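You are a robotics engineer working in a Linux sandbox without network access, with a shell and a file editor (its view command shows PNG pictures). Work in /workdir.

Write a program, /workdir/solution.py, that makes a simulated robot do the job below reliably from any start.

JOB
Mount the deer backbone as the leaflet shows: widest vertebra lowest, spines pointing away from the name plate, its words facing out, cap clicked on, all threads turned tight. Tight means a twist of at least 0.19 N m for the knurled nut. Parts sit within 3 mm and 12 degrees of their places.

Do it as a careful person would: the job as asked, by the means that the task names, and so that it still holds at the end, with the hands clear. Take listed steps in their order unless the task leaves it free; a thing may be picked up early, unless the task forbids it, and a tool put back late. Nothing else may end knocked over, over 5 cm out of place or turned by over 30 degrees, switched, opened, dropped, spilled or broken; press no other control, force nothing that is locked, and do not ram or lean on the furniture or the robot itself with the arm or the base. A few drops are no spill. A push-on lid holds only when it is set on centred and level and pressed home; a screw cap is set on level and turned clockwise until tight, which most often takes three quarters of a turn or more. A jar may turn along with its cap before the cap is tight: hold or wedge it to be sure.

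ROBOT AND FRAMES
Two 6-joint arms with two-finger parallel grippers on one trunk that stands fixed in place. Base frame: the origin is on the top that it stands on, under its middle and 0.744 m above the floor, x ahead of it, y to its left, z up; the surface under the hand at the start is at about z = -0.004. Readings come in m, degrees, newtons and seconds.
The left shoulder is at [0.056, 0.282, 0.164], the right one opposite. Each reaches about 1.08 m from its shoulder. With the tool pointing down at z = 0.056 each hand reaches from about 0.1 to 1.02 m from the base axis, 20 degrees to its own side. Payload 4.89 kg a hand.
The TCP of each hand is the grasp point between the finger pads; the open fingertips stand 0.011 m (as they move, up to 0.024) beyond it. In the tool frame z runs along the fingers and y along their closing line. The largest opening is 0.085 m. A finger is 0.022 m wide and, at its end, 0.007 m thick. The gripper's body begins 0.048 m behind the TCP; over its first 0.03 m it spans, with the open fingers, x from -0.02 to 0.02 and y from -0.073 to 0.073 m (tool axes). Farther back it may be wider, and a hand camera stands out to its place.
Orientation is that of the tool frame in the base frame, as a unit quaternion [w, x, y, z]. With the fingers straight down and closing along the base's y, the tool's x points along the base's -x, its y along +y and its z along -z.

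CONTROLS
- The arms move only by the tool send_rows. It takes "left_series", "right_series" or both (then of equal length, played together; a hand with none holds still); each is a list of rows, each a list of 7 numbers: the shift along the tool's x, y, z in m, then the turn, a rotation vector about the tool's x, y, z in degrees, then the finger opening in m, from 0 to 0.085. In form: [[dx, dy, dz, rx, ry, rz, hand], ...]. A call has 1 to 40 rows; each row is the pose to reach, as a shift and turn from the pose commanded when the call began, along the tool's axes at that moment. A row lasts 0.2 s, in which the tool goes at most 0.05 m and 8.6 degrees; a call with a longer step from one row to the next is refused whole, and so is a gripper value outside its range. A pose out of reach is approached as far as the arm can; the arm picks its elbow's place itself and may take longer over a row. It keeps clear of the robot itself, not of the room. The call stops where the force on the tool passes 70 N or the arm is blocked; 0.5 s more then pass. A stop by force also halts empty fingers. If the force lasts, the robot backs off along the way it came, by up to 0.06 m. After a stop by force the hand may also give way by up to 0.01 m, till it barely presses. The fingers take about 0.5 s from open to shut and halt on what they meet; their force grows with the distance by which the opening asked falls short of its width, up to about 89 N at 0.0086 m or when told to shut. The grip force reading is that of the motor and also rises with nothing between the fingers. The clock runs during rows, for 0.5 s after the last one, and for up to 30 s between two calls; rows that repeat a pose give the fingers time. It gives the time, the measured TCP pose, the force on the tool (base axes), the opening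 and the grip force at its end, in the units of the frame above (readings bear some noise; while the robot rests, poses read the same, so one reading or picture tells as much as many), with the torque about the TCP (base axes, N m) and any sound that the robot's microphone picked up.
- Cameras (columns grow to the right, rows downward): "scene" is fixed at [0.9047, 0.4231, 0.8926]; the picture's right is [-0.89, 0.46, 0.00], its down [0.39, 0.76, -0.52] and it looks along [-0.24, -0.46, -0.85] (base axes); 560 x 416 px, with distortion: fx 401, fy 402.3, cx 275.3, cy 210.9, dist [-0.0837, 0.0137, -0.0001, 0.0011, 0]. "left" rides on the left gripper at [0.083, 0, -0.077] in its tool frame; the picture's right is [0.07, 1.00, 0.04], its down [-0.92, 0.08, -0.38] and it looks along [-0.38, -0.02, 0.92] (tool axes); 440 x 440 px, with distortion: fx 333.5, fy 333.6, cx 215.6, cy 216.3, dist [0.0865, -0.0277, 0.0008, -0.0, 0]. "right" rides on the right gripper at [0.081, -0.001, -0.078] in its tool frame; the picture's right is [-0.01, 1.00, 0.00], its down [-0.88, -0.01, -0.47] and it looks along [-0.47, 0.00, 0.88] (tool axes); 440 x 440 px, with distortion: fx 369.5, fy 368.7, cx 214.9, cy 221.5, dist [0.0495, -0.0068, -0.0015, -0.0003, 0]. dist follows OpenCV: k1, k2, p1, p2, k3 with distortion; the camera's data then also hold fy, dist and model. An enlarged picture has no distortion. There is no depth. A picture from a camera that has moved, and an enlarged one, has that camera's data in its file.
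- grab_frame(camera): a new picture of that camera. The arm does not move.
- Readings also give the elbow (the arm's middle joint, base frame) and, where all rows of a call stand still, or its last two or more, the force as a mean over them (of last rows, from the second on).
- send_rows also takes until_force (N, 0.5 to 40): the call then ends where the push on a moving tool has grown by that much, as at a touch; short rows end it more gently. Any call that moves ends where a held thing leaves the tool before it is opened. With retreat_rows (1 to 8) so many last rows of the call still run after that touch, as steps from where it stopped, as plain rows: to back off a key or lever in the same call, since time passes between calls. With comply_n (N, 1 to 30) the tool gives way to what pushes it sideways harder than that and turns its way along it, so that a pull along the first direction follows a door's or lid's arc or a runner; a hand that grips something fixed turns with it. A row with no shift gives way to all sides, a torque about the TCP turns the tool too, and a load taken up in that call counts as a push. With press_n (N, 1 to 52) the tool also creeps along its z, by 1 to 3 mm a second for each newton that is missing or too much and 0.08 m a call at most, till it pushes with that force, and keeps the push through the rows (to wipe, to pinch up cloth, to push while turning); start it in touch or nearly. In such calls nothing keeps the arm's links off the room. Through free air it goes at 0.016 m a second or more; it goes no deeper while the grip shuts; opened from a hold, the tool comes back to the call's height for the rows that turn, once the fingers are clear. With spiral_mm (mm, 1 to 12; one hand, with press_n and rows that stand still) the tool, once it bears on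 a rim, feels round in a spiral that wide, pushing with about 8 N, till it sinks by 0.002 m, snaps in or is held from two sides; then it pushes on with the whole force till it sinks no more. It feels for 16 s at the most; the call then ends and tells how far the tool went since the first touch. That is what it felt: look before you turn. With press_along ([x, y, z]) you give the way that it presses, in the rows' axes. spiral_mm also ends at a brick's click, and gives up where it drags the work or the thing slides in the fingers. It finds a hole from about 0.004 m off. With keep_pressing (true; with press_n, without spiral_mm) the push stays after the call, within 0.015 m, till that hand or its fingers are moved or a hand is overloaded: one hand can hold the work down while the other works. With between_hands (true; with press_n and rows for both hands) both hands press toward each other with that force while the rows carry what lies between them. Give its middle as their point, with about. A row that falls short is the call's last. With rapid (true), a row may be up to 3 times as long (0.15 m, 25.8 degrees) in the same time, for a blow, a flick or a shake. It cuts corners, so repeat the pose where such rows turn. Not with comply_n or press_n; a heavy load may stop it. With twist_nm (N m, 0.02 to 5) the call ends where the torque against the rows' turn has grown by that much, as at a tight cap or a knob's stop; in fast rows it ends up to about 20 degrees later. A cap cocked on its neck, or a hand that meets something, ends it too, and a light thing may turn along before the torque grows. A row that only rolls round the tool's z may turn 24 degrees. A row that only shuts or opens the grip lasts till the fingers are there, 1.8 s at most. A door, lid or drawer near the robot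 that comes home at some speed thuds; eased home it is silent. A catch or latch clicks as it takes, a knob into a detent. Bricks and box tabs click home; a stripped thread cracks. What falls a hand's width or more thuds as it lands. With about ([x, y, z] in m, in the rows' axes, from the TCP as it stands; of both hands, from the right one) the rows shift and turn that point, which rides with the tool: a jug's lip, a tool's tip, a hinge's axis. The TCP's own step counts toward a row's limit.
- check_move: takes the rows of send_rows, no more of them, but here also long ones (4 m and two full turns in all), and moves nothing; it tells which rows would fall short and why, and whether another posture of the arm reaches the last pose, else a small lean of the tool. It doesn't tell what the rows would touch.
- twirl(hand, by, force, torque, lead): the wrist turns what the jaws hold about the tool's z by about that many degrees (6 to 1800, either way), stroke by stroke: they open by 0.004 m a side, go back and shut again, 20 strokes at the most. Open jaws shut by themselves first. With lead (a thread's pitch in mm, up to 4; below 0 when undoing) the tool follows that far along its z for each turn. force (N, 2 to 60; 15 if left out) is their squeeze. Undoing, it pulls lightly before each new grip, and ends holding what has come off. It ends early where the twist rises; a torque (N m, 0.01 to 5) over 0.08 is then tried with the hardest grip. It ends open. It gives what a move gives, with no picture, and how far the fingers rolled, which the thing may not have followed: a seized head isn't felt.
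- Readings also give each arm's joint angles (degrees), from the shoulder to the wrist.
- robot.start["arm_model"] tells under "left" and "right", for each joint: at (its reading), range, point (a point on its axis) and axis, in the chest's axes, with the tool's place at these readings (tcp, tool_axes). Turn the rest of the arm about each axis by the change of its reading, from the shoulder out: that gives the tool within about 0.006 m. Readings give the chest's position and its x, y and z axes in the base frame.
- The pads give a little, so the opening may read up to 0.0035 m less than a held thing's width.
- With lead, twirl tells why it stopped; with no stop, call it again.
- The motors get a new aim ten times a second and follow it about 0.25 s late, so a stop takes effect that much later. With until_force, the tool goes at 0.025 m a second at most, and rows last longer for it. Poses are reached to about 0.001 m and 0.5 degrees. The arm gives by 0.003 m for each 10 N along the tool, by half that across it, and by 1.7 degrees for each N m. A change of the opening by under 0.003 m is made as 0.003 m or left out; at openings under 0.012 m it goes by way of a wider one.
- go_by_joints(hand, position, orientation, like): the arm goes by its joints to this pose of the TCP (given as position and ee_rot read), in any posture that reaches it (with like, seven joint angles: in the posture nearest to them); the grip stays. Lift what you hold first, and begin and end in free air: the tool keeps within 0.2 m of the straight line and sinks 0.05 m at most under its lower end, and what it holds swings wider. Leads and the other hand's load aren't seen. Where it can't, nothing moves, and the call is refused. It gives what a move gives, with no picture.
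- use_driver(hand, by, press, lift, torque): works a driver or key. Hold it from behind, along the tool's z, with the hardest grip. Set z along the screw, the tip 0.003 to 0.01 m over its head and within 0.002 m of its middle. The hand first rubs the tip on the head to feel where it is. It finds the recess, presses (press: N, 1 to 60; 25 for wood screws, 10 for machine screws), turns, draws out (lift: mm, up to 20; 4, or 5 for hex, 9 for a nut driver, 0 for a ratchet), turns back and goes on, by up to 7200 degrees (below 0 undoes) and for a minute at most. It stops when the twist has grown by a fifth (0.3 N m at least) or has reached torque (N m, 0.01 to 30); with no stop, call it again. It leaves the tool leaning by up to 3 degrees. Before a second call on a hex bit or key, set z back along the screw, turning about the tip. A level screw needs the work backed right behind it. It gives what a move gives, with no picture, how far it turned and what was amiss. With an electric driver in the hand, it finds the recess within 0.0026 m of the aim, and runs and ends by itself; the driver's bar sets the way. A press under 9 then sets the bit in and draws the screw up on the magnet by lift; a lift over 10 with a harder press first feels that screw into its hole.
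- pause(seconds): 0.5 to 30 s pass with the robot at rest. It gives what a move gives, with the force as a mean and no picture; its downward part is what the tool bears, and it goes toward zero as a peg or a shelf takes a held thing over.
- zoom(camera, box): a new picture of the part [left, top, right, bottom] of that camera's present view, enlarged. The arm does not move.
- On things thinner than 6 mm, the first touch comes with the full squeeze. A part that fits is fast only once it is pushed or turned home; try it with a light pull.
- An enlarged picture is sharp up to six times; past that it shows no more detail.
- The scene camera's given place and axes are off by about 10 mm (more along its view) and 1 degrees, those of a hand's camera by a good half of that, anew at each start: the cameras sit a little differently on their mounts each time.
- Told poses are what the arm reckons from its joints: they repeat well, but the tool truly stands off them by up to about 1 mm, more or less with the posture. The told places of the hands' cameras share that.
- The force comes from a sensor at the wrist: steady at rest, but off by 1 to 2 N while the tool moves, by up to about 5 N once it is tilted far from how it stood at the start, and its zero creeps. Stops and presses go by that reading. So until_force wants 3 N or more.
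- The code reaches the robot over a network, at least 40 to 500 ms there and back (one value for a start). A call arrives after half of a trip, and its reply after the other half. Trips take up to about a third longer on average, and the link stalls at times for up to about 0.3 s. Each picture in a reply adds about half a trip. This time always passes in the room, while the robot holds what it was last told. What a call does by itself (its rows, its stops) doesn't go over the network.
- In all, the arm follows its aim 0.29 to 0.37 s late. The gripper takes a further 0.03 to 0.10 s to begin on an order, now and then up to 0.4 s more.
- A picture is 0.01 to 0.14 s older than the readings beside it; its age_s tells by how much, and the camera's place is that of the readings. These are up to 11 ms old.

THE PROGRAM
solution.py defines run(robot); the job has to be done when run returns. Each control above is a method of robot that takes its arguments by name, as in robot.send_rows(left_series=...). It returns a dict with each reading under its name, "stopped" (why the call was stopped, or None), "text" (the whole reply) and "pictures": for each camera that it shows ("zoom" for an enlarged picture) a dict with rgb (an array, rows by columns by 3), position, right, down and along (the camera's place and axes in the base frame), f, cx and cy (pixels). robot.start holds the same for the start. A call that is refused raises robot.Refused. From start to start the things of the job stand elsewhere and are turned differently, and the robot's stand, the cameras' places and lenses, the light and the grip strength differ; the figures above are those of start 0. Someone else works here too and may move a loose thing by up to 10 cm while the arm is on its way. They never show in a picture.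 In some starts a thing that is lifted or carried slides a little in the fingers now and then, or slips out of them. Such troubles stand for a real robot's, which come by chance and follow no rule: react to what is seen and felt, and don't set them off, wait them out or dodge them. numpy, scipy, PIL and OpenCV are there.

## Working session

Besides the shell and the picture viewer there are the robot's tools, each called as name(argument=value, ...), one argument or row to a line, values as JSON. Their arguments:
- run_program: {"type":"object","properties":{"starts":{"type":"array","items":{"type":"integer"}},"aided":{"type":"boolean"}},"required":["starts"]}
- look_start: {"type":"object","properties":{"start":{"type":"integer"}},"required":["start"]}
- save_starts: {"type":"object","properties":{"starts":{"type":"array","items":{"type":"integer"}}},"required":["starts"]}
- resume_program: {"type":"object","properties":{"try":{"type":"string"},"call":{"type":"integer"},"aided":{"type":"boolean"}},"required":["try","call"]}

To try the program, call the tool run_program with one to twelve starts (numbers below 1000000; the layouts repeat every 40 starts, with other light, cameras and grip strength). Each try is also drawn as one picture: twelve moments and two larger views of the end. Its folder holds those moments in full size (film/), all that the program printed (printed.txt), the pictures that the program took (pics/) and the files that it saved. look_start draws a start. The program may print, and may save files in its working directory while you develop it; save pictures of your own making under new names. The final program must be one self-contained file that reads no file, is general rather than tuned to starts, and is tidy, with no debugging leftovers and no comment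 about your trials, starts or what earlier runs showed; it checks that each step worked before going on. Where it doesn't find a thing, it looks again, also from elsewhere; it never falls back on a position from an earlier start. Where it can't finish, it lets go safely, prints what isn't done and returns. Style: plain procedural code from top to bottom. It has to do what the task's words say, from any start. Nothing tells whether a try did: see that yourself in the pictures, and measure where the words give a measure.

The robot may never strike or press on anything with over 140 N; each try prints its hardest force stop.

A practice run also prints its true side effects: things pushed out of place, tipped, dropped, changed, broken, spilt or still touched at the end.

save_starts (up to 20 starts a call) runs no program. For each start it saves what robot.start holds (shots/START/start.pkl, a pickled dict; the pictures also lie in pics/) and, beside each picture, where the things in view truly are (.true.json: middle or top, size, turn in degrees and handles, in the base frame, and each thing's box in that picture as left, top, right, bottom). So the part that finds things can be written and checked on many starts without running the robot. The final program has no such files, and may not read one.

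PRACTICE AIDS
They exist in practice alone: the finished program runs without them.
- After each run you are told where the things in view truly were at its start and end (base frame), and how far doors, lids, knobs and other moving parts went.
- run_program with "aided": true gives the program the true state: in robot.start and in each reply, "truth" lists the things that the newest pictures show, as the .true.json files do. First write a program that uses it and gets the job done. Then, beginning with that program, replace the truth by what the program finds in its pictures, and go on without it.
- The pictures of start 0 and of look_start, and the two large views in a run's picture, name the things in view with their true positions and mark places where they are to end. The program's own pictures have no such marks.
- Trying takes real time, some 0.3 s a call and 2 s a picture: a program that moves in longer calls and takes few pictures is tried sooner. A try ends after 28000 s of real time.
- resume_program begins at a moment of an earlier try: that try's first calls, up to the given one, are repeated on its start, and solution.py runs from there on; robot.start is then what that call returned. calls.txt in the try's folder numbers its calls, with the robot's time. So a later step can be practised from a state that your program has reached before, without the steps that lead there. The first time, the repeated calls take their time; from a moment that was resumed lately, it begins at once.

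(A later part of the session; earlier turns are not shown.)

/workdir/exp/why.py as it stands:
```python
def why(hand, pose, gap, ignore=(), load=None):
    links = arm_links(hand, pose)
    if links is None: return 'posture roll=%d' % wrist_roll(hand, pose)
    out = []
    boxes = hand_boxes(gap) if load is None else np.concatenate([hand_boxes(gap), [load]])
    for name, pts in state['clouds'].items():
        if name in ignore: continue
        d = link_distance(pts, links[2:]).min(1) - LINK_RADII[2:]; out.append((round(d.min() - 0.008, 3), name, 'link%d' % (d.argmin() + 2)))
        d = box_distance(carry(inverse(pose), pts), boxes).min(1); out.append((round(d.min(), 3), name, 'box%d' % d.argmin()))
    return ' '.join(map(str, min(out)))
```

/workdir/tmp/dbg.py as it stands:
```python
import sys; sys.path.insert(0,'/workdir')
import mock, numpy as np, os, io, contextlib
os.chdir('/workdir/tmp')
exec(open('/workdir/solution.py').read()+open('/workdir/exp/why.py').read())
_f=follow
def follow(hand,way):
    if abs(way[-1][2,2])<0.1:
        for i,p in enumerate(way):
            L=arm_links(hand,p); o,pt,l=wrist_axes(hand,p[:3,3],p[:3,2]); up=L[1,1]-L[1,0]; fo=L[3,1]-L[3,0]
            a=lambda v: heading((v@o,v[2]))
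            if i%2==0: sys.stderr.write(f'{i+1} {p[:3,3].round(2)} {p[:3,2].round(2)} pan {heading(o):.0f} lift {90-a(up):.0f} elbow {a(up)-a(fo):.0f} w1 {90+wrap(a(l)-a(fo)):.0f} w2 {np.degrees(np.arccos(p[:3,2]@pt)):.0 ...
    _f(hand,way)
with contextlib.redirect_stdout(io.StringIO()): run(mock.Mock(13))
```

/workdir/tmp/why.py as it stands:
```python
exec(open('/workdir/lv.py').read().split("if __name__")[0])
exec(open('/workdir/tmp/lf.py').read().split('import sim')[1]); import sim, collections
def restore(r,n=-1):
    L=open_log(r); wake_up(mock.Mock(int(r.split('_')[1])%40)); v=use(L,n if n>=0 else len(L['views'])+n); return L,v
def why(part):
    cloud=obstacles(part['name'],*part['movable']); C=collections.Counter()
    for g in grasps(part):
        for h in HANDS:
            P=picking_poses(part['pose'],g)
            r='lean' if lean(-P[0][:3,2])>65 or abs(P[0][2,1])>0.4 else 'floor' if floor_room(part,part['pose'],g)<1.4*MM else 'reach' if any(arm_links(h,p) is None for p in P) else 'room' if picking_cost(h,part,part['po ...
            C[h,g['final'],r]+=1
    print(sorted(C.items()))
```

```bash
cd /workdir && cat src/c_arm.py; tail -30 runs/040_start36/log.txt | cut -c1-260
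```

```text
# ---------------------------------------------------------------- the arms' shape

UPPER_ARM, FOREARM, WRIST_LINK, WRIST_OFFSET, TOOL_LENGTH = 0.425, 0.392, 0.1, 0.134, 0.242
LINK_RADII = np.array([0.062, 0.056, 0.056, 0.057, 0.046, 0.046, 0.043])
ROLL_LIMIT = 171.0
WIDE_OPEN = 0.085
PALM = 0.048  # behind the TCP
GIVE = 0.5 * MM  # per newton
WAITING_PLACES = list(itertools.product((0, 25, -20, 50, -45, 75), (0.5, 0.22)))  # swing and height


def fingertip(gap):
    """How far the fingertips stand beyond the TCP at this opening."""
    return np.sqrt(0.057 ** 2 - (gap / 2 - 0.006) ** 2) - 0.033


def wrist_axes(hand, position, pointing):
    """The arm's outward direction, its pitch axis and the direction of its last link."""
    reach = position - TOOL_LENGTH * pointing - state['shoulder'][hand]
    swing = np.arctan2(reach[1], reach[0]) + SIDE[hand] * np.arcsin(min(1, WRIST_OFFSET / np.hypot(*reach[:2])))
    outward = np.array([np.cos(swing), np.sin(swing), 0])
    pitch = np.array([-outward[1], outward[0], 0])
    return outward, pitch, unit(cross(pointing, pitch))


def wrist_roll(hand, pose):
    link = wrist_axes(hand, pose[:3, 3], pose[:3, 2])[2]
    return np.degrees(np.arctan2(link @ pose[:3, 1], -link @ pose[:3, 0]))


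def rolled_pose(hand, position, pointing, roll):
    link = wrist_axes(hand, position, pointing)[2]
    return frame(np.column_stack([-link, cross(link, pointing), pointing]), position) @ turn(EZ, roll)


def arm_links(hand, pose, strict=True):
    """The ends of the arm's links at this tool pose; None where the posture is out of reach or awkward."""
    position, pointing = pose[:3, 3], pose[:3, 2]
    outward, pitch, link = wrist_axes(hand, position, pointing)
    base, inward = state['shoulder'][hand], -SIDE[hand] * pitch
    wrist = position - TOOL_LENGTH * pointing
    knuckle = wrist - WRIST_LINK * link
    out, up = (knuckle - base) @ outward, knuckle[2] - base[2]
    span = np.hypot(out, up)
    rise = np.arctan2(up, out) + np.arccos(min(1, (UPPER_ARM ** 2 + span ** 2 - FOREARM ** 2) / (2 * UPPER_ARM * span)))
    elbow = base + UPPER_ARM * (np.cos(rise) * outward + np.sin(rise) * EZ)
    forearm_end = knuckle - WRIST_OFFSET * inward
    fore = forearm_end - elbow
    bend = wrap(heading((link @ outward, link[2])) - heading((fore @ outward, fore[2])))
    if strict and (not 0.17 < span < 0.8 or abs(pointing @ pitch) > 0.93 or not -125 < bend < 165
                   or (wrist - base) @ outward < 0.2 or abs(wrist_roll(hand, pose)) > ROLL_LIMIT):
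        return None
    return np.array([[base, base + 0.14 * inward], [base + 0.138 * inward, elbow + 0.138 * inward],
                     [elbow, elbow + 0.14 * inward], [elbow, forearm_end], [forearm_end, knuckle],
                     [knuckle - 0.02 * link, wrist], [wrist - 0.02 * pointing, position - 0.125 * pointing]])


def hand_boxes(gap):
    """The gripper as boxes in the tool frame: low corner and high corner."""
    tip, half = fingertip(gap), gap / 2
    finger = np.array([[[-0.011, half, tip - 0.02], [0.011, half + 0.0075, tip]],
                       [[-0.011, half, tip - 0.04], [0.011, half + 0.015, tip - 0.018]],
                       [[-0.02, half, tip - 0.07], [0.02, half + 0.034, tip - 0.035]],
                       [[-0.02, half, -0.085], [0.02, max(0.066, half + 0.032), tip - 0.055]]])
    mirrored = finger.copy()
    mirrored[:, :, 1] = -finger[:, ::-1, 1]
    body = [[[-0.02, -0.04, -0.09], [0.02, 0.04, -PALM]], [[-0.062, -0.03, -0.135], [0.04, 0.03, -0.078]],
            [[0.04, -0.02, -0.125], [0.112, 0.02, -0.066]]]
    return np.concatenate([finger, mirrored, body])


def box_corners(boxes):
    return np.array([[box[i, 0], box[j, 1], box[k, 2]] for box in boxes for i in (0, 1) for j in (0, 1) for k in (0, 1)])


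def box_distance(points, boxes):
    outside = np.maximum(np.maximum(boxes[:, None, 0] - points, points - boxes[:, None, 1]), 0)
    return np.sqrt((outside ** 2).sum(-1))


def link_distance(points, links):
    start, along = links[:, None, 0], links[:, None, 1] - links[:, None, 0]
    share = np.clip(((points - start) * along).sum(-1) / (along ** 2).sum(-1), 0, 1)
    return np.sqrt(((points - start - share[..., None] * along) ** 2).sum(-1))


def elbow_distance(points, links):
    """How far points are from the drum that houses the elbow."""
    offsets = points - links[1, 1]
    aside = np.abs(offsets @ unit(links[0, 1] - links[0, 0]))
    radial = np.sqrt(np.abs((offsets ** 2).sum(-1) - aside ** 2))
    return np.hypot(np.maximum(radial - 0.08, 0), np.maximum(aside - 0.078, 0))


def link_cloud(hand, pose):
    return np.vstack([balls(line(a, b, 0.02), radius) for (a, b), radius in zip(arm_links(hand, pose, False), LINK_RADII)])


def arm_cloud(hand, pose):
    return np.vstack([link_cloud(hand, pose), balls(carry(pose, box_corners(hand_boxes(WIDE_OPEN))), 0.012)])


def obstacles(*but):
    """A cloud of the things, but for those named, and of the robot's mast and the feet of its arms.

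    A stand that has to be found anew still counts where it was last seen.
    """
    clouds = [balls(line([0, 0, 0], [0, 0, 0.06], 0.03), 0.056), balls(line([-0.005, 0, 0.1], [-0.165, 0, 0.8], 0.02), 0.025)]
    for shoulder in state['shoulder'].values():
        foot = shoulder * [1, 1, 0]
        clouds += [balls(line(foot, shoulder, 0.03), 0.075), balls(foot + rectangle(0.13, 0.13, 0), 0.022)]
    stand, places = things['stand'], [(thing, thing['pose']) for thing in placed(*but)]
    if stand['pose'] is None and 'last' in stand and 'stand' not in but:
        places += [(stand, stand['last'])] + riders(stand['last'])
    return np.vstack(clouds + [cloud_of(thing, pose) for thing, pose in places])


def clearance(hand, pose, gap, cloud, load=None):
    """Free room round the fingers at this pose. The bulkier parts of the robot count as nearer than they are.

    The upper arm counts only where it all but touches a thing, since the leaflet may stand right before a shoulder.
    """
    links = arm_links(hand, pose)
    if links is None:
        return -1.0
    points, radii = cloud[:, :3], cloud[:, 3]
    high = points[:, 2] + radii > min(0.08, links[2:, :, 2].min() - 0.09)
    rooms = link_distance(points[high], links) - LINK_RADII[:, None]
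    rooms[2] = np.minimum(rooms[2], elbow_distance(points[high], links))
    rooms -= radii[high] + 0.008
    graze = rooms[:2, (radii[high] == 0) | (points[high, 2] > 0.3)].min(initial=1)
    boxes = hand_boxes(gap)
    margins = np.array([0, 0, 0.002, 0.004] * 2 + [0.004] * 3)
    corners = carry(pose, box_corners(boxes[margins > 0]))
    room = min(rooms[2:].min(initial=1), graze if graze < 0 else 1,
               (link_distance(corners, links[:4]) - LINK_RADII[:4, None]).min() - 0.01,
               corners[:, 2].min() - state['board_z'] - 0.005,
               (links[3:, :, 2] - LINK_RADII[3:, None]).min() - state['board_z'] - 0.02)
    if load is not None:
        boxes, margins = np.concatenate([boxes, [load]]), np.r_[margins, 0]
    local = carry(inverse(pose), points)
    near = (np.abs(local - [0.025, 0, -0.04]) - radii[:, None]).max(1) < 0.13
    return min(room, (box_distance(local[near], boxes) - margins[:, None] - radii[near]).min(initial=1))


# ---------------------------------------------------------------- moving

def call(name, **arguments):
    try:
        reply = getattr(state['robot'], name)(**arguments)
    except state['robot'].Refused as refusal:
        raise Trouble(f'the robot refused a call: {refusal}')
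    state['read'].update({key: value for key, value in reply.items() if key.startswith(HANDS)})
    state['heard'] += str(reply.get('heard') or '')
    return reply


def tool(hand):
    w, x, y, z = state['read'][hand + '_ee_rot']
    return frame(Rotation.from_quat([x, y, z, w]).as_matrix(), state['read'][hand + '_position'])


def opening(hand):
    return state['read'][hand + '_finger_gap']


def force(hand):
    return np.array(state['read'][hand + '_wrist_force'])


def between(hand, a, b, step=0.045, angle=7.5):
    """Poses from a to b: straight in position, and with the wrist never rolled past its limit."""
    rolls = wrist_roll(hand, a), wrist_roll(hand, b)
    count = int(np.ceil(max(apart(a, b)[0] / step, apart(a, b)[1] / angle, 1)))
    for _ in range(6):
        poses = [rolled_pose(hand, a[:3, 3] * (1 - s) + b[:3, 3] * s, unit(a[:3, 2] * (1 - s) + b[:3, 2] * s),
                             rolls[0] * (1 - s) + rolls[1] * s) for s in np.arange(count + 1) / count]
        cosine = min((np.sum(p[:3, :3] * q[:3, :3]) - 1) / 2 for p, q in zip(poses, poses[1:]))
        sharpest = np.degrees(np.arccos(np.clip(cosine, -1, 1)))
        if sharpest < angle + 0.8:
            return poses[1:]
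        count = min(int(np.ceil(count * sharpest / angle)), 120)
    return None


def play(hand, poses, **options):
    """Send the tool through these poses, one row each. Ends at the first stop."""
    while True:
        back = inverse(state['aim'][hand])
        rows = []
        for pose in poses[:40]:
            rotation = turn_vector(back @ pose)
            if rows and np.linalg.norm(rotation) > 165:
                break
            rows.append([*map(float, (back @ pose)[:3, 3]), *map(float, rotation), float(state['gap'][hand])])
        reply = call('send_rows', **{hand + '_series': rows}, **options)
        goal, poses = poses[len(rows) - 1], poses[len(rows):]
        miss, (distance, angle) = inverse(goal) @ tool(hand), apart(goal, tool(hand))
        state['aim'][hand] = tool(hand)
        if reply['stopped']:
            return reply
        if distance > 0.008 + GIVE * np.linalg.norm(force(hand)) or angle > 5:
            raise Trouble('the arm fell short of its goal')
        state['aim'][hand] = goal @ shift(*miss[:3, 3] / 2) @ turn(turn_vector(miss), 0.5)
        if not poses:
            return reply


def slide(hand, goal, step=0.045, **options):
    """Move straight to the goal, without a search for a free way."""
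    poses = between(hand, state['aim'][hand], goal, step)
    if poses is None:
        raise Trouble('the wrist cannot follow a straight move')
    return play(hand, poses, **options)


def pinpoint(hand, goal, tolerance=0.8 * MM):
    """Move straight to the goal and make up for what the arm falls short of it."""
    slide(hand, goal, 0.008)
    for _ in range(5):
        miss = goal[:3, 3] - tool(hand)[:3, 3]
        if not tolerance < np.linalg.norm(miss[:2]) < 4 * MM:
            break
        slide(hand, shift(*0.7 * miss[:2]) @ state['aim'][hand])


def exits(hand, pose, height, thorough):
    """Ways out of a pose, each a list of stations. One of them rises to the given height."""
    roll, foot = wrist_roll(hand, pose), state['shoulder'][hand][:2]

    def raised(z, reach=0.78, pointing=pose[:3, 2], start=pose):
        outward = start[:2, 3] - foot
        place = foot + unit(outward) * min(reach, np.linalg.norm(outward))
        return rolled_pose(hand, np.r_[place, max(z, start[2, 3])], pointing, roll)

    top, back = state['board_z'] + 0.33, pose @ shift(z=-0.08)
    drawn_in = raised(top + 0.08, 0.4, -EZ)
    ways = [[], [raised(height, 1)], [raised(top)], [raised(top + 0.08, 0.72)], [raised(top, pointing=-EZ)], [drawn_in],
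            [raised(top), drawn_in], [back, raised(top, start=back)], [back, raised(top, pointing=-EZ, start=back)]]
    for offset in ring(0.1, 0.06, 6) if thorough else ():
        sidestep = raised(0, pointing=-EZ, start=shift(*offset) @ pose)
        ways += [[sidestep], [sidestep, raised(top, pointing=-EZ, start=sidestep)]]
    return ways


def swept(hand, a, b):
    """Stations from a to b that lead the wrist round the shoulder instead of across it."""
    ends = [(carry(pose, -TOOL_LENGTH * EZ) - state['shoulder'][hand]) * [1, 1, 0] for pose in (a, b)]
    swing = heading(ends[1]) - heading(ends[0])
    if abs(swing) < 35:
        return [a, b]
    pointing = unit(a[:3, 2] + b[:3, 2])
    wrist = carry(turn(EZ, swing / 2), unit(ends[0])) * np.linalg.norm(ends, axis=1).mean() + state['shoulder'][hand]
    position = np.r_[(wrist + TOOL_LENGTH * pointing)[:2], (a[2, 3] + b[2, 3]) / 2]
    midway = rolled_pose(hand, position, pointing, (wrist_roll(hand, a) + wrist_roll(hand, b)) / 2)
    return swept(hand, a, midway) + swept(hand, midway, b)[1:]


def free_ways(hand, goal, cloud, thorough=False, pace=1.0):
    """Ways to the goal that keep clear of the cloud, the shortest first. Each is a list of poses.

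    At a slower pace the arm cuts corners less, so it may pass closer.
    """
    start, load = state['aim'][hand], state['load'][hand]
    gap = max(state['gap'][hand], min(WIDE_OPEN, opening(hand)))
    ends = [clearance(hand, pose, gap, cloud, load) for pose in (start, goal)]

    def free(stations):
        for a, b in itertools.pairwise(stations):
            for pose in between(hand, a, b, 0.02, 8) or [None]:
                if pose is None or clearance(hand, pose, gap, cloud, load) < min(0.02 * pace, *(
                        room - 0.002 + (0.1 if room > -1 else 10) * np.linalg.norm(pose[:2, 3] - end[:2, 3])
                        for room, end in zip(ends, (start, goal)))):
                    return False
        return True

    outs, ins = ([[end] + way for way in exits(hand, end, height, thorough) if free([end] + way)]
                 for end, height in ((start, goal[2, 3]), (goal, start[2, 3])))
    for out, way_in in sorted(itertools.product(outs, ins), key=lambda pair: sum(
            effort(hand, b, a) + 0.1 for a, b in itertools.pairwise(pair[0] + pair[1][::-1]))):
        crossing = swept(hand, out[-1], way_in[-1])
        if free(crossing):
            legs = [between(hand, a, b, 0.045 * pace, 7.5 * pace) for a, b in itertools.pairwise(out + crossing[1:-1] + way_in[::-1])]
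            if all(legs):
                yield [pose for leg in legs for pose in leg]


def effort(hand, goal, start=None):
    """About how many rows it takes to get to the goal."""
    start = state['aim'][hand] if start is None else start
    distance, angle = apart(start, goal)
    return max(distance / 0.045, angle / 7.5, abs(wrist_roll(hand, goal) - wrist_roll(hand, start)) / 7.5)


def follow(hand, way):
    reply = play(hand, way + way[-1:])
    if reply['stopped']:
        raise Trouble(reply['stopped'])


def waiting_pose(hand, swing, height, roll=0.0):
    """The arm drawn in, swung out to its own side by so many degrees, with the hand this high over the shoulder."""
    offset = carry(turn(EZ, SIDE[hand] * swing), [0.3, -SIDE[hand] * WRIST_OFFSET, height])
    return rolled_pose(hand, state['shoulder'][hand] + offset, -EZ, roll)


def waiting_places(hand, poses, cloud, least=0.03, roll=0.0):
    """Where this arm can wait, clear of the cloud, while the other takes these poses: the room left, and the pose."""
    coming = np.vstack([arm_cloud(OTHER[hand], pose) for pose in poses])
    for swing, height in WAITING_PLACES:
        place = waiting_pose(hand, swing, height, roll)
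        room = cloud_distance(arm_cloud(hand, place), coming)
        if room > least and (own_room := clearance(hand, place, WIDE_OPEN, cloud)) > -4 * MM:
            yield min(room, 0.09 if own_room > 0 else least), place


def withdraw(hand, places):
    """Take the arm, past the other, to the first of these places that it can reach. Tells whether there was one."""
    for place in places:
        if effort(hand, place) < 0.5:
            return True
        for way in free_ways(hand, place, np.vstack([obstacles(), arm_cloud(OTHER[hand], tool(OTHER[hand]))])):
            follow(hand, way)
            return True
    return False


def make_way(hand, poses, cloud):
    """Take this arm to a waiting place that leaves the other room for these poses. Tells whether there was one."""
    roll = np.clip(wrist_roll(hand, tool(hand)), -100, 100)
    places = list(waiting_places(hand, poses, cloud, roll=roll)) or list(waiting_places(hand, poses, cloud))
    return withdraw(hand, [place for _, place in sorted(places, key=lambda entry: 0.001 * effort(hand, entry[1]) - entry[0])])


def stand_back():
    """Take both arms up and away from everything, the lower one first."""
    for hand in sorted(HANDS, key=lambda hand: tool(hand)[2, 3]) * 2:
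        cloud = np.vstack([arm_cloud(OTHER[hand], tool(OTHER[hand]))] + [cloud_of(thing, thing['pose']) for thing in placed()])
        places = [waiting_pose(hand, swing, height) for swing, height in WAITING_PLACES]
        rooms = [min(0.05, cloud_distance(arm_cloud(hand, place), cloud)) for place in places]
        withdraw(hand, [places[number] for number in np.argsort(np.negative(rooms), kind='stable') if rooms[number] > 0.015])
    state['clear'] = all(tool(hand)[2, 3] > state['board_z'] + 0.35 for hand in HANDS)


def go(hand, goal, onward, cloud, may_withdraw=True):
    """Move to the goal, with the other arm clear of the way, the onward poses and the cloud. Tells whether it could."""
    other = OTHER[hand]
    _, place = max(waiting_places(other, [goal, *onward], cloud), key=lambda entry: entry[0], default=(0, None))
    if place is None:
        return False
    for way in itertools.islice(free_ways(hand, goal, obstacles()), 4):
        if make_way(other, [tool(hand), *way[::-2], *onward], cloud):
            follow(hand, way)
            return True
    way = next(free_ways(hand, goal, np.vstack([obstacles(), arm_cloud(other, place)]), True, 1.0 if may_withdraw else 0.45), None)
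    if way and withdraw(other, [place]):
        follow(hand, way)
        return True
    return may_withdraw and make_way(hand, [tool(other), place], obstacles()) and go(hand, goal, onward, cloud, False)


def travel(hand, goals, room=0.001):
    """Go to the first of the goals that is free and can be reached. Tells whether there was one."""
    cloud = obstacles()
    free = (goal for goal in goals if clearance(hand, goal, state['gap'][hand], cloud, state['load'][hand]) > room)
    return any(go(hand, goal, [shift(z=-0.06) @ goal], cloud) for goal in itertools.islice(free, 5))


def travel_to(hand, goal):
    if not travel(hand, [goal]):
        raise Trouble('there is no free way for the arm')


def set_gap(hand, gap):
    state['gap'][hand] = float(np.clip(gap, 0, WIDE_OPEN))
    return play(hand, [state['aim'][hand]])


def roll_by(hand, degrees, **options):
    """Roll the tool about its own axis."""
    count, aim = max(1, int(np.ceil(abs(degrees) / 24))), state['aim'][hand]
    rows = [[0, 0, 0, 0, 0, float(degrees * min(k + 1, count) / count), state['gap'][hand]] for k in range(count + 2)]
    reply = call('send_rows', **{hand + '_series': rows}, **options)
    state['aim'][hand] = aim @ turn(EZ, wrist_roll(hand, tool(hand)) - wrist_roll(hand, aim))
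    return reply


 1300.9 c651     find_leaflet [view211 view212] <395.5 -283.1 -6.6 y122.1 l0.0>
 1300.9 c651       = find_leaflet <394.6 -284.4 -6.6 y121.5 l0.0> cpu 0.4
 1300.9 c651     = measure_leaflet None cpu 1.1
 1300.9 c651   = move_leaflet None cpu 1.7
 1300.9 c651 measure_leaflet
 1304.0 c652   . l 6  <379.9 -255.0 456.2 y111.2 l172.4> g85.0/85.3 G 0.2 F [-0.4, -0.7, 0.3] Q 0.01    
 1306.8 c654   . l 6  <264.2 -103.6 490.4 y111.7 l173.1> g85.0/85.3 G 0.1 F [0.2, -1.4, 0.7] Q 0.02    
 1306.8 c655   find_leaflet [view213 view214] <394.6 -284.4 -6.6 y121.5 l0.0>
 1306.8 c655     = find_leaflet <394.6 -284.5 -6.6 y121.5 l0.0> cpu 0.4
 1306.8 c655   = measure_leaflet None cpu 0.9
 1306.8 c655 move_leaflet <377.1 -272.3 -6.6 y122.3 l0.0>
 1315.5 c656   . l 7  <177.2 112.3 383.7 y122.1 l179.9> g40.0/40.0 G 0.1 F [0.0, -1.5, 0.9] Q 0.0    
 1320.3 c657   . r 17  <174.4 -114.1 662.8 y-108.8 l179.6> g40.0/40.0 G 0.0 F [-0.3, 0.0, -0.2] Q -0.03    
 1326.3 c658   . l 25  <150.6 -163.6 306.2 y-44.9 l149.1> g40.0/40.0 G 0.1 F [-0.5, -1.2, -0.1] Q 0.09    
 1328.2 c659   . l 5  <147.3 -207.0 293.5 y-68.6 l144.4> g40.0/40.0 G 0.0 F [-0.6, -1.4, -0.3] Q 0.11    
 1331.1 c660   . l 10 {'until_force': 4} <174.3 -209.7 253.0 y-69.1 l144.5> g40.0/40.0 G 0.1 F [-0.9, -1.2, 0.6] Q 0.1    
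 1332.6 c661   . l 1  <174.4 -209.9 253.6 y-69.0 l144.5> g0.0/2.7 G 47.4 F [-1.7, -1.6, 2.6] Q 0.31    
 1334.4 c662   . l 4  <156.8 -200.7 253.6 y-68.1 l144.4> g0.0/2.7 G 47.0 F [-1.4, -1.8, 0.6] Q 0.13    
 1335.7 c663   . l 1  <156.5 -200.5 252.5 y-68.2 l144.5> g40.0/40.0 G 0.1 F [-0.9, -1.4, -0.2] Q 0.12    
 1337.2 c664   . l 3  <127.7 -197.9 293.4 y-68.1 l144.4> g40.0/40.0 G 0.0 F [-0.4, -1.6, -0.2] Q 0.13    
 1337.2 c664   measure_leaflet
 1339.8 c665     . r 17  <229.7 -144.2 663.0 y-123.9 l179.9> g40.0/40.0 G 0.0 F [-0.8, 0.2, -0.4] Q -0.02    {'right hand out of reach, approached as far as the arm can': 'row 3 (row 3: the arm would meet the other arm; short by 0.012 m and 3.0 degrees)'}
 1339.8 c665     TROUBLE the arm fell short of its goal
 1339.8 c665   TROUBLE the arm fell short of its goal
 1339.8 c665 stand_back
 1342.1 c666   . l 26  <127.6 -198.4 294.9 y-68.1 l144.4> g85.0/85.3 G 0.1 F [-0.5, -1.7, -0.1] Q 0.14    {'left hand out of reach, approached as far as the arm can': 'row 1 (row 1: the arm would meet the other arm; short by 0.038 m and 0.0 degrees)'}
 1342.1 c666   TROUBLE the arm fell short of its goal
 1342.1 c666 stand_back
 1343.7 c667   . l 26  <127.6 -198.3 294.9 y-68.1 l144.4> g85.0/85.3 G 0.0 F [-0.1, -1.4, -0.1] Q 0.11    {'left hand out of reach, approached as far as the arm can': 'row 1 (row 1: the arm would meet the other arm; short by 0.038 m and 0.0 degrees)'}
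 1343.7 c667   TROUBLE the arm fell short of its goal
```

```bash
cd /workdir && cat exp/dbg.py; grep -n -i "plan\|try_mount\|refuge\|set_down\|pick_up" runs/040_start38/log.txt | cut -c1-240 | head -80
```

```text
# ---------------------------------------------------------------- development log
import pickle, time, traceback
np.set_printoptions(precision=2, suppress=True, linewidth=200)
DBG = {'views': [], 'lines': [], 't': 0.0, 'truth': None, 'depth': 0, 'stack': [], 'calls': 0, 'fits': []}


def say(*a):
    DBG['lines'].append(f"{DBG['t']:7.1f} c{DBG['calls']:<4d}" + '  ' * DBG['depth'] + ' '.join(map(str, a)))
    with open('log.txt', 'a') as f:
        f.write(DBG['lines'][-1] + '\n')


def brief(x):
    if isinstance(x, np.ndarray) and x.shape == (4, 4):
        return f'<{x[0,3]*1000:.1f} {x[1,3]*1000:.1f} {x[2,3]*1000:.1f} y{heading(x[:3,0]):.1f} l{lean(x[:3,2]):.1f}>'
    if isinstance(x, dict):
        if 'rgb' in x: return f"view{x.get('n')}"
        if 'kind' in x: return x.get('name') or f"{x['kind']}{x['rank']}"
        return '{' + ' '.join(f'{k}={brief(v)}' for k, v in x.items() if k != 'poses') + '}'
    if isinstance(x, (list, tuple)): return '[' + ' '.join(brief(v) for v in x[:4]) + (' ..]' if len(x) > 4 else ']')
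    if isinstance(x, (float, np.floating)): return f'{x:.4f}'
    if isinstance(x, np.ndarray): return str(x.round(4).tolist()) if x.size < 20 else f'array{x.shape}'
    return str(x)


def lean_things():
    return {n: {**{k: v for k, v in t.items() if k != 'grasps'}, 'failed': list(t.get('failed', []))} for n, t in things.items()}


_call = call
def call(name, **a):
    DBG['calls'] += 1
    r = _call(name, **a)
    if r.get('truth') and r.get('pictures'): DBG['truth'] = r['truth']
    DBG['t'] = r.get('t', DBG['t'])
    if name == 'send_rows':
        h = 'left' if 'left_series' in a else 'right'
        say('.', h[0], len(a[h + '_series']), {k: v for k, v in a.items() if 'series' not in k} or '', brief(tool(h)), f"g{state['gap'][h]*1000:.1f}/{opening(h)*1000:.1f}",
            'G', r[h + '_grip_force'], 'F', r[h + '_wrist_force'], 'Q', r[h + '_ft_torque'][2], r.get('heard') or '', (r['stopped'] or '')[:70], f"other {r[OTHER[h] + '_wrist_force']}" if np.abs(r[OTHER[h] + '_wrist_force']).max() > 6 else '',
            {k: v for k, v in r.items() if not k.startswith(('left_', 'right_', 'chest', 'stopped')) and 'joints allow' not in k and k not in ('t', 'text', 'pictures', 'truth', 'heard')} or '')
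    return r


_take = take
def take(*a, **k):
    v = _take(*a, **k)
    v['n'] = len(DBG['views'])
    keep = {key: v[key] for key in ('hand', 'f', 'told', 'centre', 'tool', 'gap', 'n')}
    keep.update(png=cv2.imencode('.png', v['rgb'])[1], tag='/'.join(DBG['stack'][-2:]), truth=DBG['truth'], t=DBG['t'], scale=state['scale'],
                correction=dict(state['correction']), board_z=state['board_z'], stand_z=dict(state['stand_z']),
                things=lean_things())
    DBG['views'].append(keep)
    return v


_fit = fit
def fit(thing, guess, views, doubt, reach=0.0, others=(), *a, **k):
    r = _fit(thing, guess, views, doubt, reach, others, *a, **k)
    if not {'recognise', 'find_leaflet'} & set(DBG['stack']):
        say('fit', brief(thing), [v['n'] for v in views], brief(guess), '->', brief(r[0]), r[1].round(2))
        DBG['fits'].append(dict(thing={'kind': thing['kind'], 'rank': thing['rank']}, guess=guess, pose=r[0], support=r[1], views=[v['n'] for v in views], by=DBG['stack'][-1],
                                doubt=doubt, reach=reach, others=[({'kind': t['kind'], 'rank': t['rank']}, p) for t, p in others]))
    return r


_search = search
def search(*names):
    if DBG.get(names, 0) >= 2: raise Trouble('given up')
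    try:
        return _search(*names)
    except Trouble as e:
        DBG[names] = DBG.get(names, 0) + ('not found' in str(e))
        raise


_go = go
def go(hand, goal, *a):
    DBG['go'] = (hand, goal, *a)
    return _go(hand, goal, *a)


def traced(name):
    inner = globals()[name]
    def outer(*a, **k):
        say(name, *map(brief, a)); DBG['depth'] += 1; DBG['stack'].append(name); cpu = time.process_time()
        try:
            r = inner(*a, **k)
            say('=', name, brief(r), f'cpu {time.process_time() - cpu:.1f}')
            return r
        except Trouble as e:
            say('TROUBLE', e)
            if not hasattr(e, 'kept') and any(w in str(e) for w in ('free way', 'no hand', 'cannot get', 'no room')):
                e.kept = True
                pickle.dump((DBG.get('go'), {k: v for k, v in state.items() if k not in ('robot', 'lens')}, lean_things()), open(f"noway{DBG['calls']}.pkl", 'wb'))
            raise
        finally:
            DBG['depth'] -= 1; DBG['stack'].pop()
    globals()[name] = outer


for _n in '''overview find_board find_leaflet search scan recognise calibrate survey refit_board make_plan moving_plan measure_leaflet move_leaflet leaflet_refuge look_closely
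    measure_hold pick_up set_down set_aside measure_stand measure_nut line_up insert check_seat try_mounting hover_over_rod steadying_poses steady_stand turn_nut bear_down tighten_nut click_cap press_on press_plate
    thread is_seated finish stand_back'''.split():
    if _n in globals(): traced(_n)

_run = run
def run(robot):
    open('log.txt', 'w').close()
    try:
        _run(robot)
    except Exception:
        print('\n'.join(l for l in traceback.format_exc().split('\n') if l.strip(' ~^') and 'outer' not in l and 'inner' not in l)[-700:])
    finally:
        fixed = {k: state[k] for k in ('shoulder', 'mount')}
        fixed['lens'] = {h: {k: (np.zeros_like(x) if k == 'rgb' else x) for k, x in p.items() if k in ('rgb', 'f', 'cx', 'cy', 'dist')} for h, p in state['lens'].items()}
        pickle.dump(dict({k: DBG[k] for k in ('views', 'fits')}, fixed=fixed, things=lean_things()), open('log.pkl', 'wb'))
        print('t', DBG['t'], 'calls', DBG['calls'], 'views', len(DBG['views']), 'cpu', round(time.process_time()))
160:  214.2 c90  try_mounting vertebra 1
165:  214.2 c90    make_plan vertebra 1
166:  214.2 c90      = make_plan {cost=3.8124 hand=right grasp={pose=<0.0 13.1 23.3 y0.0 l180.0> width=0.0521 gap=0.0651 cost=0.0000 final=True} spin=0} cpu 0.1
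167:  214.2 c90    leaflet_refuge {cost=3.8124 hand=right grasp={pose=<0.0 13.1 23.3 y0.0 l180.0> width=0.0521 gap=0.0651 cost=0.0000 final=True} spin=0}
168:  214.2 c90      = leaflet_refuge None cpu 4.0
169:  214.2 c90    = try_mounting None cpu 4.2
170:  214.2 c90  try_mounting vertebra 1
175:  214.2 c90    make_plan vertebra 1
176:  214.2 c90      moving_plan vertebra 1 <0.0 0.0 0.0 y0.0 l0.0> <function make_plan.<locals>.mounting_cost at 0x7f3dfd8ea7a0>
177:  214.2 c90        = moving_plan None cpu 3.7
178:  214.2 c90      moving_plan vertebra 1 <0.0 0.0 0.0 y176.8 l0.0> functools.partial(<function make_plan.<locals>.tipping_cost at 0x7f3dfd8eac00>, array([[1., 0., 0., 0.],
182:  214.2 c90        = moving_plan {cost=15.0766 hand=left grasp={pose=<-0.0 -14.5 42.9 y-90.0 l140.0> width=0.0258 gap=0.0388 cost=4.0000 final=False} rest=<601.8 -355.8 8.6 y176.8 l0.0>} cpu 5.5
183:  214.2 c90      = make_plan {cost=15.0766 hand=left grasp={pose=<-0.0 -14.5 42.9 y-90.0 l140.0> width=0.0258 gap=0.0388 cost=4.0000 final=False} rest=<601.8 -355.8 8.6 y176.8 l0.0>} cpu 9.4
192:  240.8 c93    make_plan vertebra 1
193:  240.8 c93      moving_plan vertebra 1 <0.0 0.0 0.0 y0.0 l0.0> <function make_plan.<locals>.mounting_cost at 0x7f3dfd8eac00>
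194:  240.8 c93        = moving_plan None cpu 3.7
195:  240.8 c93      moving_plan vertebra 1 <0.0 0.0 0.0 y176.8 l0.0> functools.partial(<function make_plan.<locals>.tipping_cost at 0x7f3dfd8eaa20>, array([[1., 0., 0., 0.],
199:  240.8 c93        = moving_plan {cost=15.0778 hand=left grasp={pose=<-0.0 -14.5 42.9 y-90.0 l140.0> width=0.0258 gap=0.0388 cost=4.0000 final=False} rest=<601.8 -355.8 8.6 y176.8 l0.0>} cpu 5.5
200:  240.8 c93      = make_plan {cost=15.0778 hand=left grasp={pose=<-0.0 -14.5 42.9 y-90.0 l140.0> width=0.0258 gap=0.0388 cost=4.0000 final=False} rest=<601.8 -355.8 8.6 y176.8 l0.0>} cpu 9.2
201:  240.8 c93    pick_up left vertebra 1 {pose=<-0.0 -14.5 42.9 y-90.0 l140.0> width=0.0258 gap=0.0388 cost=4.0000 final=False} view70
218:  270.5 c102     = pick_up <16.6 -0.1 42.6 y-90.3 l140.4> cpu 0.8
219:  270.5 c102   set_down left vertebra 1 {pose=<-0.0 -14.5 42.9 y-90.0 l140.0> width=0.0258 gap=0.0388 cost=4.0000 final=False} <16.6 -0.1 42.6 y-90.3 l140.4> <601.8 -355.8 8.6 y176.8 l0.0>
230:  281.6 c108     = set_down None cpu 0.5
231:  281.6 c108   = try_mounting None cpu 22.7
232:  281.6 c108 try_mounting vertebra 1
237:  281.6 c108   make_plan vertebra 1
238:  281.6 c108     moving_plan vertebra 1 <0.0 0.0 0.0 y0.0 l0.0> <function make_plan.<locals>.mounting_cost at 0x7f3dfacd4540>
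239:  281.6 c108       = moving_plan None cpu 2.7
240:  281.6 c108     moving_plan vertebra 1 <0.0 0.0 0.0 y176.8 l0.0> functools.partial(<function make_plan.<locals>.tipping_cost at 0x7f3dfacd45e0>, array([[1., 0., 0., 0.],
244:  281.6 c108       = moving_plan {cost=12.2803 hand=left grasp={pose=<6.1 13.1 27.1 y-0.0 l155.0> width=0.0521 gap=0.0651 cost=1.4000 final=False} rest=<612.8 -363.0 8.6 y116.8 l0.0>} cpu 4.7
245:  281.6 c108     = make_plan {cost=12.2803 hand=left grasp={pose=<6.1 13.1 27.1 y-0.0 l155.0> width=0.0521 gap=0.0651 cost=1.4000 final=False} rest=<612.8 -363.0 8.6 y116.8 l0.0>} cpu 7.5
253:  293.7 c110   make_plan vertebra 1
254:  293.7 c110     moving_plan vertebra 1 <0.0 0.0 0.0 y0.0 l0.0> <function make_plan.<locals>.mounting_cost at 0x7f3dfd76bec0>
255:  293.7 c110       = moving_plan None cpu 2.9
256:  293.7 c110     moving_plan vertebra 1 <0.0 0.0 0.0 y177.8 l0.0> functools.partial(<function make_plan.<locals>.tipping_cost at 0x7f3dfd76bf60>, array([[1., 0., 0., 0.],
260:  293.7 c110       = moving_plan {cost=12.2806 hand=left grasp={pose=<6.1 13.1 27.1 y-0.0 l155.0> width=0.0521 gap=0.0651 cost=1.4000 final=False} rest=<612.7 -362.8 8.6 y117.8 l0.0>} cpu 4.6
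261:  293.7 c110     = make_plan {cost=12.2806 hand=left grasp={pose=<6.1 13.1 27.1 y-0.0 l155.0> width=0.0521 gap=0.0651 cost=1.4000 final=False} rest=<612.7 -362.8 8.6 y117.8 l0.0>} cpu 7.6
262:  293.7 c110   pick_up left vertebra 1 {pose=<6.1 13.1 27.1 y-0.0 l155.0> width=0.0521 gap=0.0651 cost=1.4000 final=False} view74
279:  321.9 c119     = pick_up <6.2 13.2 27.0 y-0.1 l155.1> cpu 0.9
280:  321.9 c119   set_down left vertebra 1 {pose=<6.1 13.1 27.1 y-0.0 l155.0> width=0.0521 gap=0.0651 cost=1.4000 final=False} <6.2 13.2 27.0 y-0.1 l155.1> <612.7 -362.8 8.6 y117.8 l0.0>
291:  334.3 c125     = set_down None cpu 0.6
292:  334.3 c125   = try_mounting None cpu 19.8
293:  334.3 c125 try_mounting vertebra 1
298:  334.3 c125   make_plan vertebra 1
299:  334.3 c125     moving_plan vertebra 1 <0.0 0.0 0.0 y0.0 l0.0> <function make_plan.<locals>.mounting_cost at 0x7f3dfacd4680>
300:  334.3 c125       = moving_plan None cpu 4.5
301:  334.3 c125     moving_plan vertebra 1 <0.0 0.0 0.0 y117.8 l0.0> functools.partial(<function make_plan.<locals>.tipping_cost at 0x7f3dfacd47c0>, array([[1., 0., 0., 0.],
305:  334.3 c125       = moving_plan {cost=12.2271 hand=left grasp={pose=<6.1 13.1 27.1 y-0.0 l155.0> width=0.0521 gap=0.0651 cost=1.4000 final=False} rest=<612.7 -362.8 8.6 y117.8 l0.0>} cpu 6.3
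306:  334.3 c125     = make_plan {cost=12.2271 hand=left grasp={pose=<6.1 13.1 27.1 y-0.0 l155.0> width=0.0521 gap=0.0651 cost=1.4000 final=False} rest=<612.7 -362.8 8.6 y117.8 l0.0>} cpu 11.0
314:  350.5 c127   make_plan vertebra 1
315:  350.5 c127     moving_plan vertebra 1 <0.0 0.0 0.0 y0.0 l0.0> <function make_plan.<locals>.mounting_cost at 0x7f3dfacd47c0>
316:  350.5 c127       = moving_plan None cpu 4.8
317:  350.5 c127     moving_plan vertebra 1 <0.0 0.0 0.0 y118.0 l0.0> functools.partial(<function make_plan.<locals>.tipping_cost at 0x7f3dfacd4f40>, array([[1., 0., 0., 0.],
321:  350.5 c127       = moving_plan {cost=12.2304 hand=left grasp={pose=<6.1 13.1 27.1 y-0.0 l155.0> width=0.0521 gap=0.0651 cost=1.4000 final=False} rest=<612.7 -362.8 8.6 y118.0 l0.0>} cpu 6.7
322:  350.5 c127     = make_plan {cost=12.2304 hand=left grasp={pose=<6.1 13.1 27.1 y-0.0 l155.0> width=0.0521 gap=0.0651 cost=1.4000 final=False} rest=<612.7 -362.8 8.6 y118.0 l0.0>} cpu 11.6
323:  350.5 c127   pick_up left vertebra 1 {pose=<6.1 13.1 27.1 y-0.0 l155.0> width=0.0521 gap=0.0651 cost=1.4000 final=False} view78
339:  380.7 c135     = pick_up <5.8 13.1 26.6 y0.2 l155.0> cpu 0.9
340:  380.7 c135   set_down left vertebra 1 {pose=<6.1 13.1 27.1 y-0.0 l155.0> width=0.0521 gap=0.0651 cost=1.4000 final=False} <5.8 13.1 26.6 y0.2 l155.0> <612.7 -362.8 8.6 y118.0 l0.0>
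351:  391.5 c141     = set_down None cpu 0.6
352:  391.5 c141   = try_mounting None cpu 27.3
353:  391.5 c141 try_mounting vertebra 1
358:  391.5 c141   make_plan vertebra 1
359:  391.5 c141     moving_plan vertebra 1 <0.0 0.0 0.0 y0.0 l0.0> <function make_plan.<locals>.mounting_cost at 0x7f3dfab04860>
360:  391.5 c141       = moving_plan None cpu 4.6
361:  391.5 c141     moving_plan vertebra 1 <0.0 0.0 0.0 y118.0 l0.0> functools.partial(<function make_plan.<locals>.tipping_cost at 0x7f3dfab04900>, array([[1., 0., 0., 0.],
365:  391.5 c141       = moving_plan {cost=12.2269 hand=left grasp={pose=<6.1 13.1 27.1 y-0.0 l155.0> width=0.0521 gap=0.0651 cost=1.4000 final=False} rest=<612.7 -362.8 8.6 y118.0 l0.0>} cpu 6.6
366:  391.5 c141     = make_plan {cost=12.2269 hand=left grasp={pose=<6.1 13.1 27.1 y-0.0 l155.0> width=0.0521 gap=0.0651 cost=1.4000 final=False} rest=<612.7 -362.8 8.6 y118.0 l0.0>} cpu 11.3
374:  408.0 c143   make_plan vertebra 1
375:  408.0 c143     moving_plan vertebra 1 <0.0 0.0 0.0 y0.0 l0.0> <function make_plan.<locals>.mounting_cost at 0x7f3dfacd7a60>
376:  408.0 c143       = moving_plan None cpu 4.7
377:  408.0 c143     moving_plan vertebra 1 <0.0 0.0 0.0 y118.2 l0.0> functools.partial(<function make_plan.<locals>.tipping_cost at 0x7f3dfacd79c0>, array([[1., 0., 0., 0.],
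381:  408.0 c143       = moving_plan {cost=12.2283 hand=left grasp={pose=<6.1 13.1 27.1 y-0.0 l155.0> width=0.0521 gap=0.0651 cost=1.4000 final=False} rest=<612.7 -362.7 8.6 y118.2 l0.0>} cpu 6.6
382:  408.0 c143     = make_plan {cost=12.2283 hand=left grasp={pose=<6.1 13.1 27.1 y-0.0 l155.0> width=0.0521 gap=0.0651 cost=1.4000 final=False} rest=<612.7 -362.7 8.6 y118.2 l0.0>} cpu 11.3
383:  408.0 c143   pick_up left vertebra 1 {pose=<6.1 13.1 27.1 y-0.0 l155.0> width=0.0521 gap=0.0651 cost=1.4000 final=False} view82
399:  437.7 c151     = pick_up <5.8 13.1 27.7 y0.1 l154.9> cpu 0.9
400:  437.7 c151   set_down left vertebra 1 {pose=<6.1 13.1 27.1 y-0.0 l155.0> width=0.0521 gap=0.0651 cost=1.4000 final=False} <5.8 13.1 27.7 y0.1 l154.9> <612.7 -362.7 8.6 y118.2 l0.0>
411:  448.7 c157     = set_down None cpu 0.6
412:  448.7 c157   = try_mounting None cpu 27.5
413:  448.7 c157 try_mounting vertebra 1
418:  448.7 c157   make_plan vertebra 1
```

look_start(
  start=38,
)

```text
t: 0.0
left_position: [0.5159, 0.2205, 0.3605]
left_ee_rot: [0.0, 0.0, 1.0, 0.0]
left_wrist_force: [0.0, 0.0, 0.0]
left_ft_torque: [0.0, 0.0, 0.0]
left_finger_gap: 0.0851
left_grip_force: 0.0
left_joint angles: [8.0, -1.7, 0.0, 89.7, 88.0, 90.0, 8.0]
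left_elbow: [0.047, 0.415, 0.589]
right_position: [0.4837, -0.284, 0.3626]
right_ee_rot: [0.001, 0.001, 1.0, 0.0]
right_wrist_force: [0.0, 0.0, 0.0]
right_ft_torque: [0.0, 0.0, 0.0]
right_finger_gap: 0.0851
right_grip_force: 0.1
right_joint angles: [0.3, -9.1, 0.0, 96.1, 87.0, 90.0, 0.4]
right_elbow: [-0.0071, -0.4129, 0.5841]
chest position: [-0.0001, 0.0001, 0.1641]
chest axes: [[1.0, -0.0001, 0.0], [0.0001, 1.0, 0.0], [0.0, 0.0, 1.0]]
pictures: runs/041_start38/pics/000_scene.png, runs/041_start38/pics/000_right.png, runs/041_start38/pics/000_left.png
```

save_starts(
  starts=[36,37,38],
)

```text
shots/36: start.pkl, pics/000_scene.true.json, pics/000_right.true.json, pics/000_left.true.json
shots/37: start.pkl, pics/000_scene.true.json, pics/000_right.true.json, pics/000_left.true.json
shots/38: start.pkl, pics/000_scene.true.json, pics/000_right.true.json, pics/000_left.true.json
```

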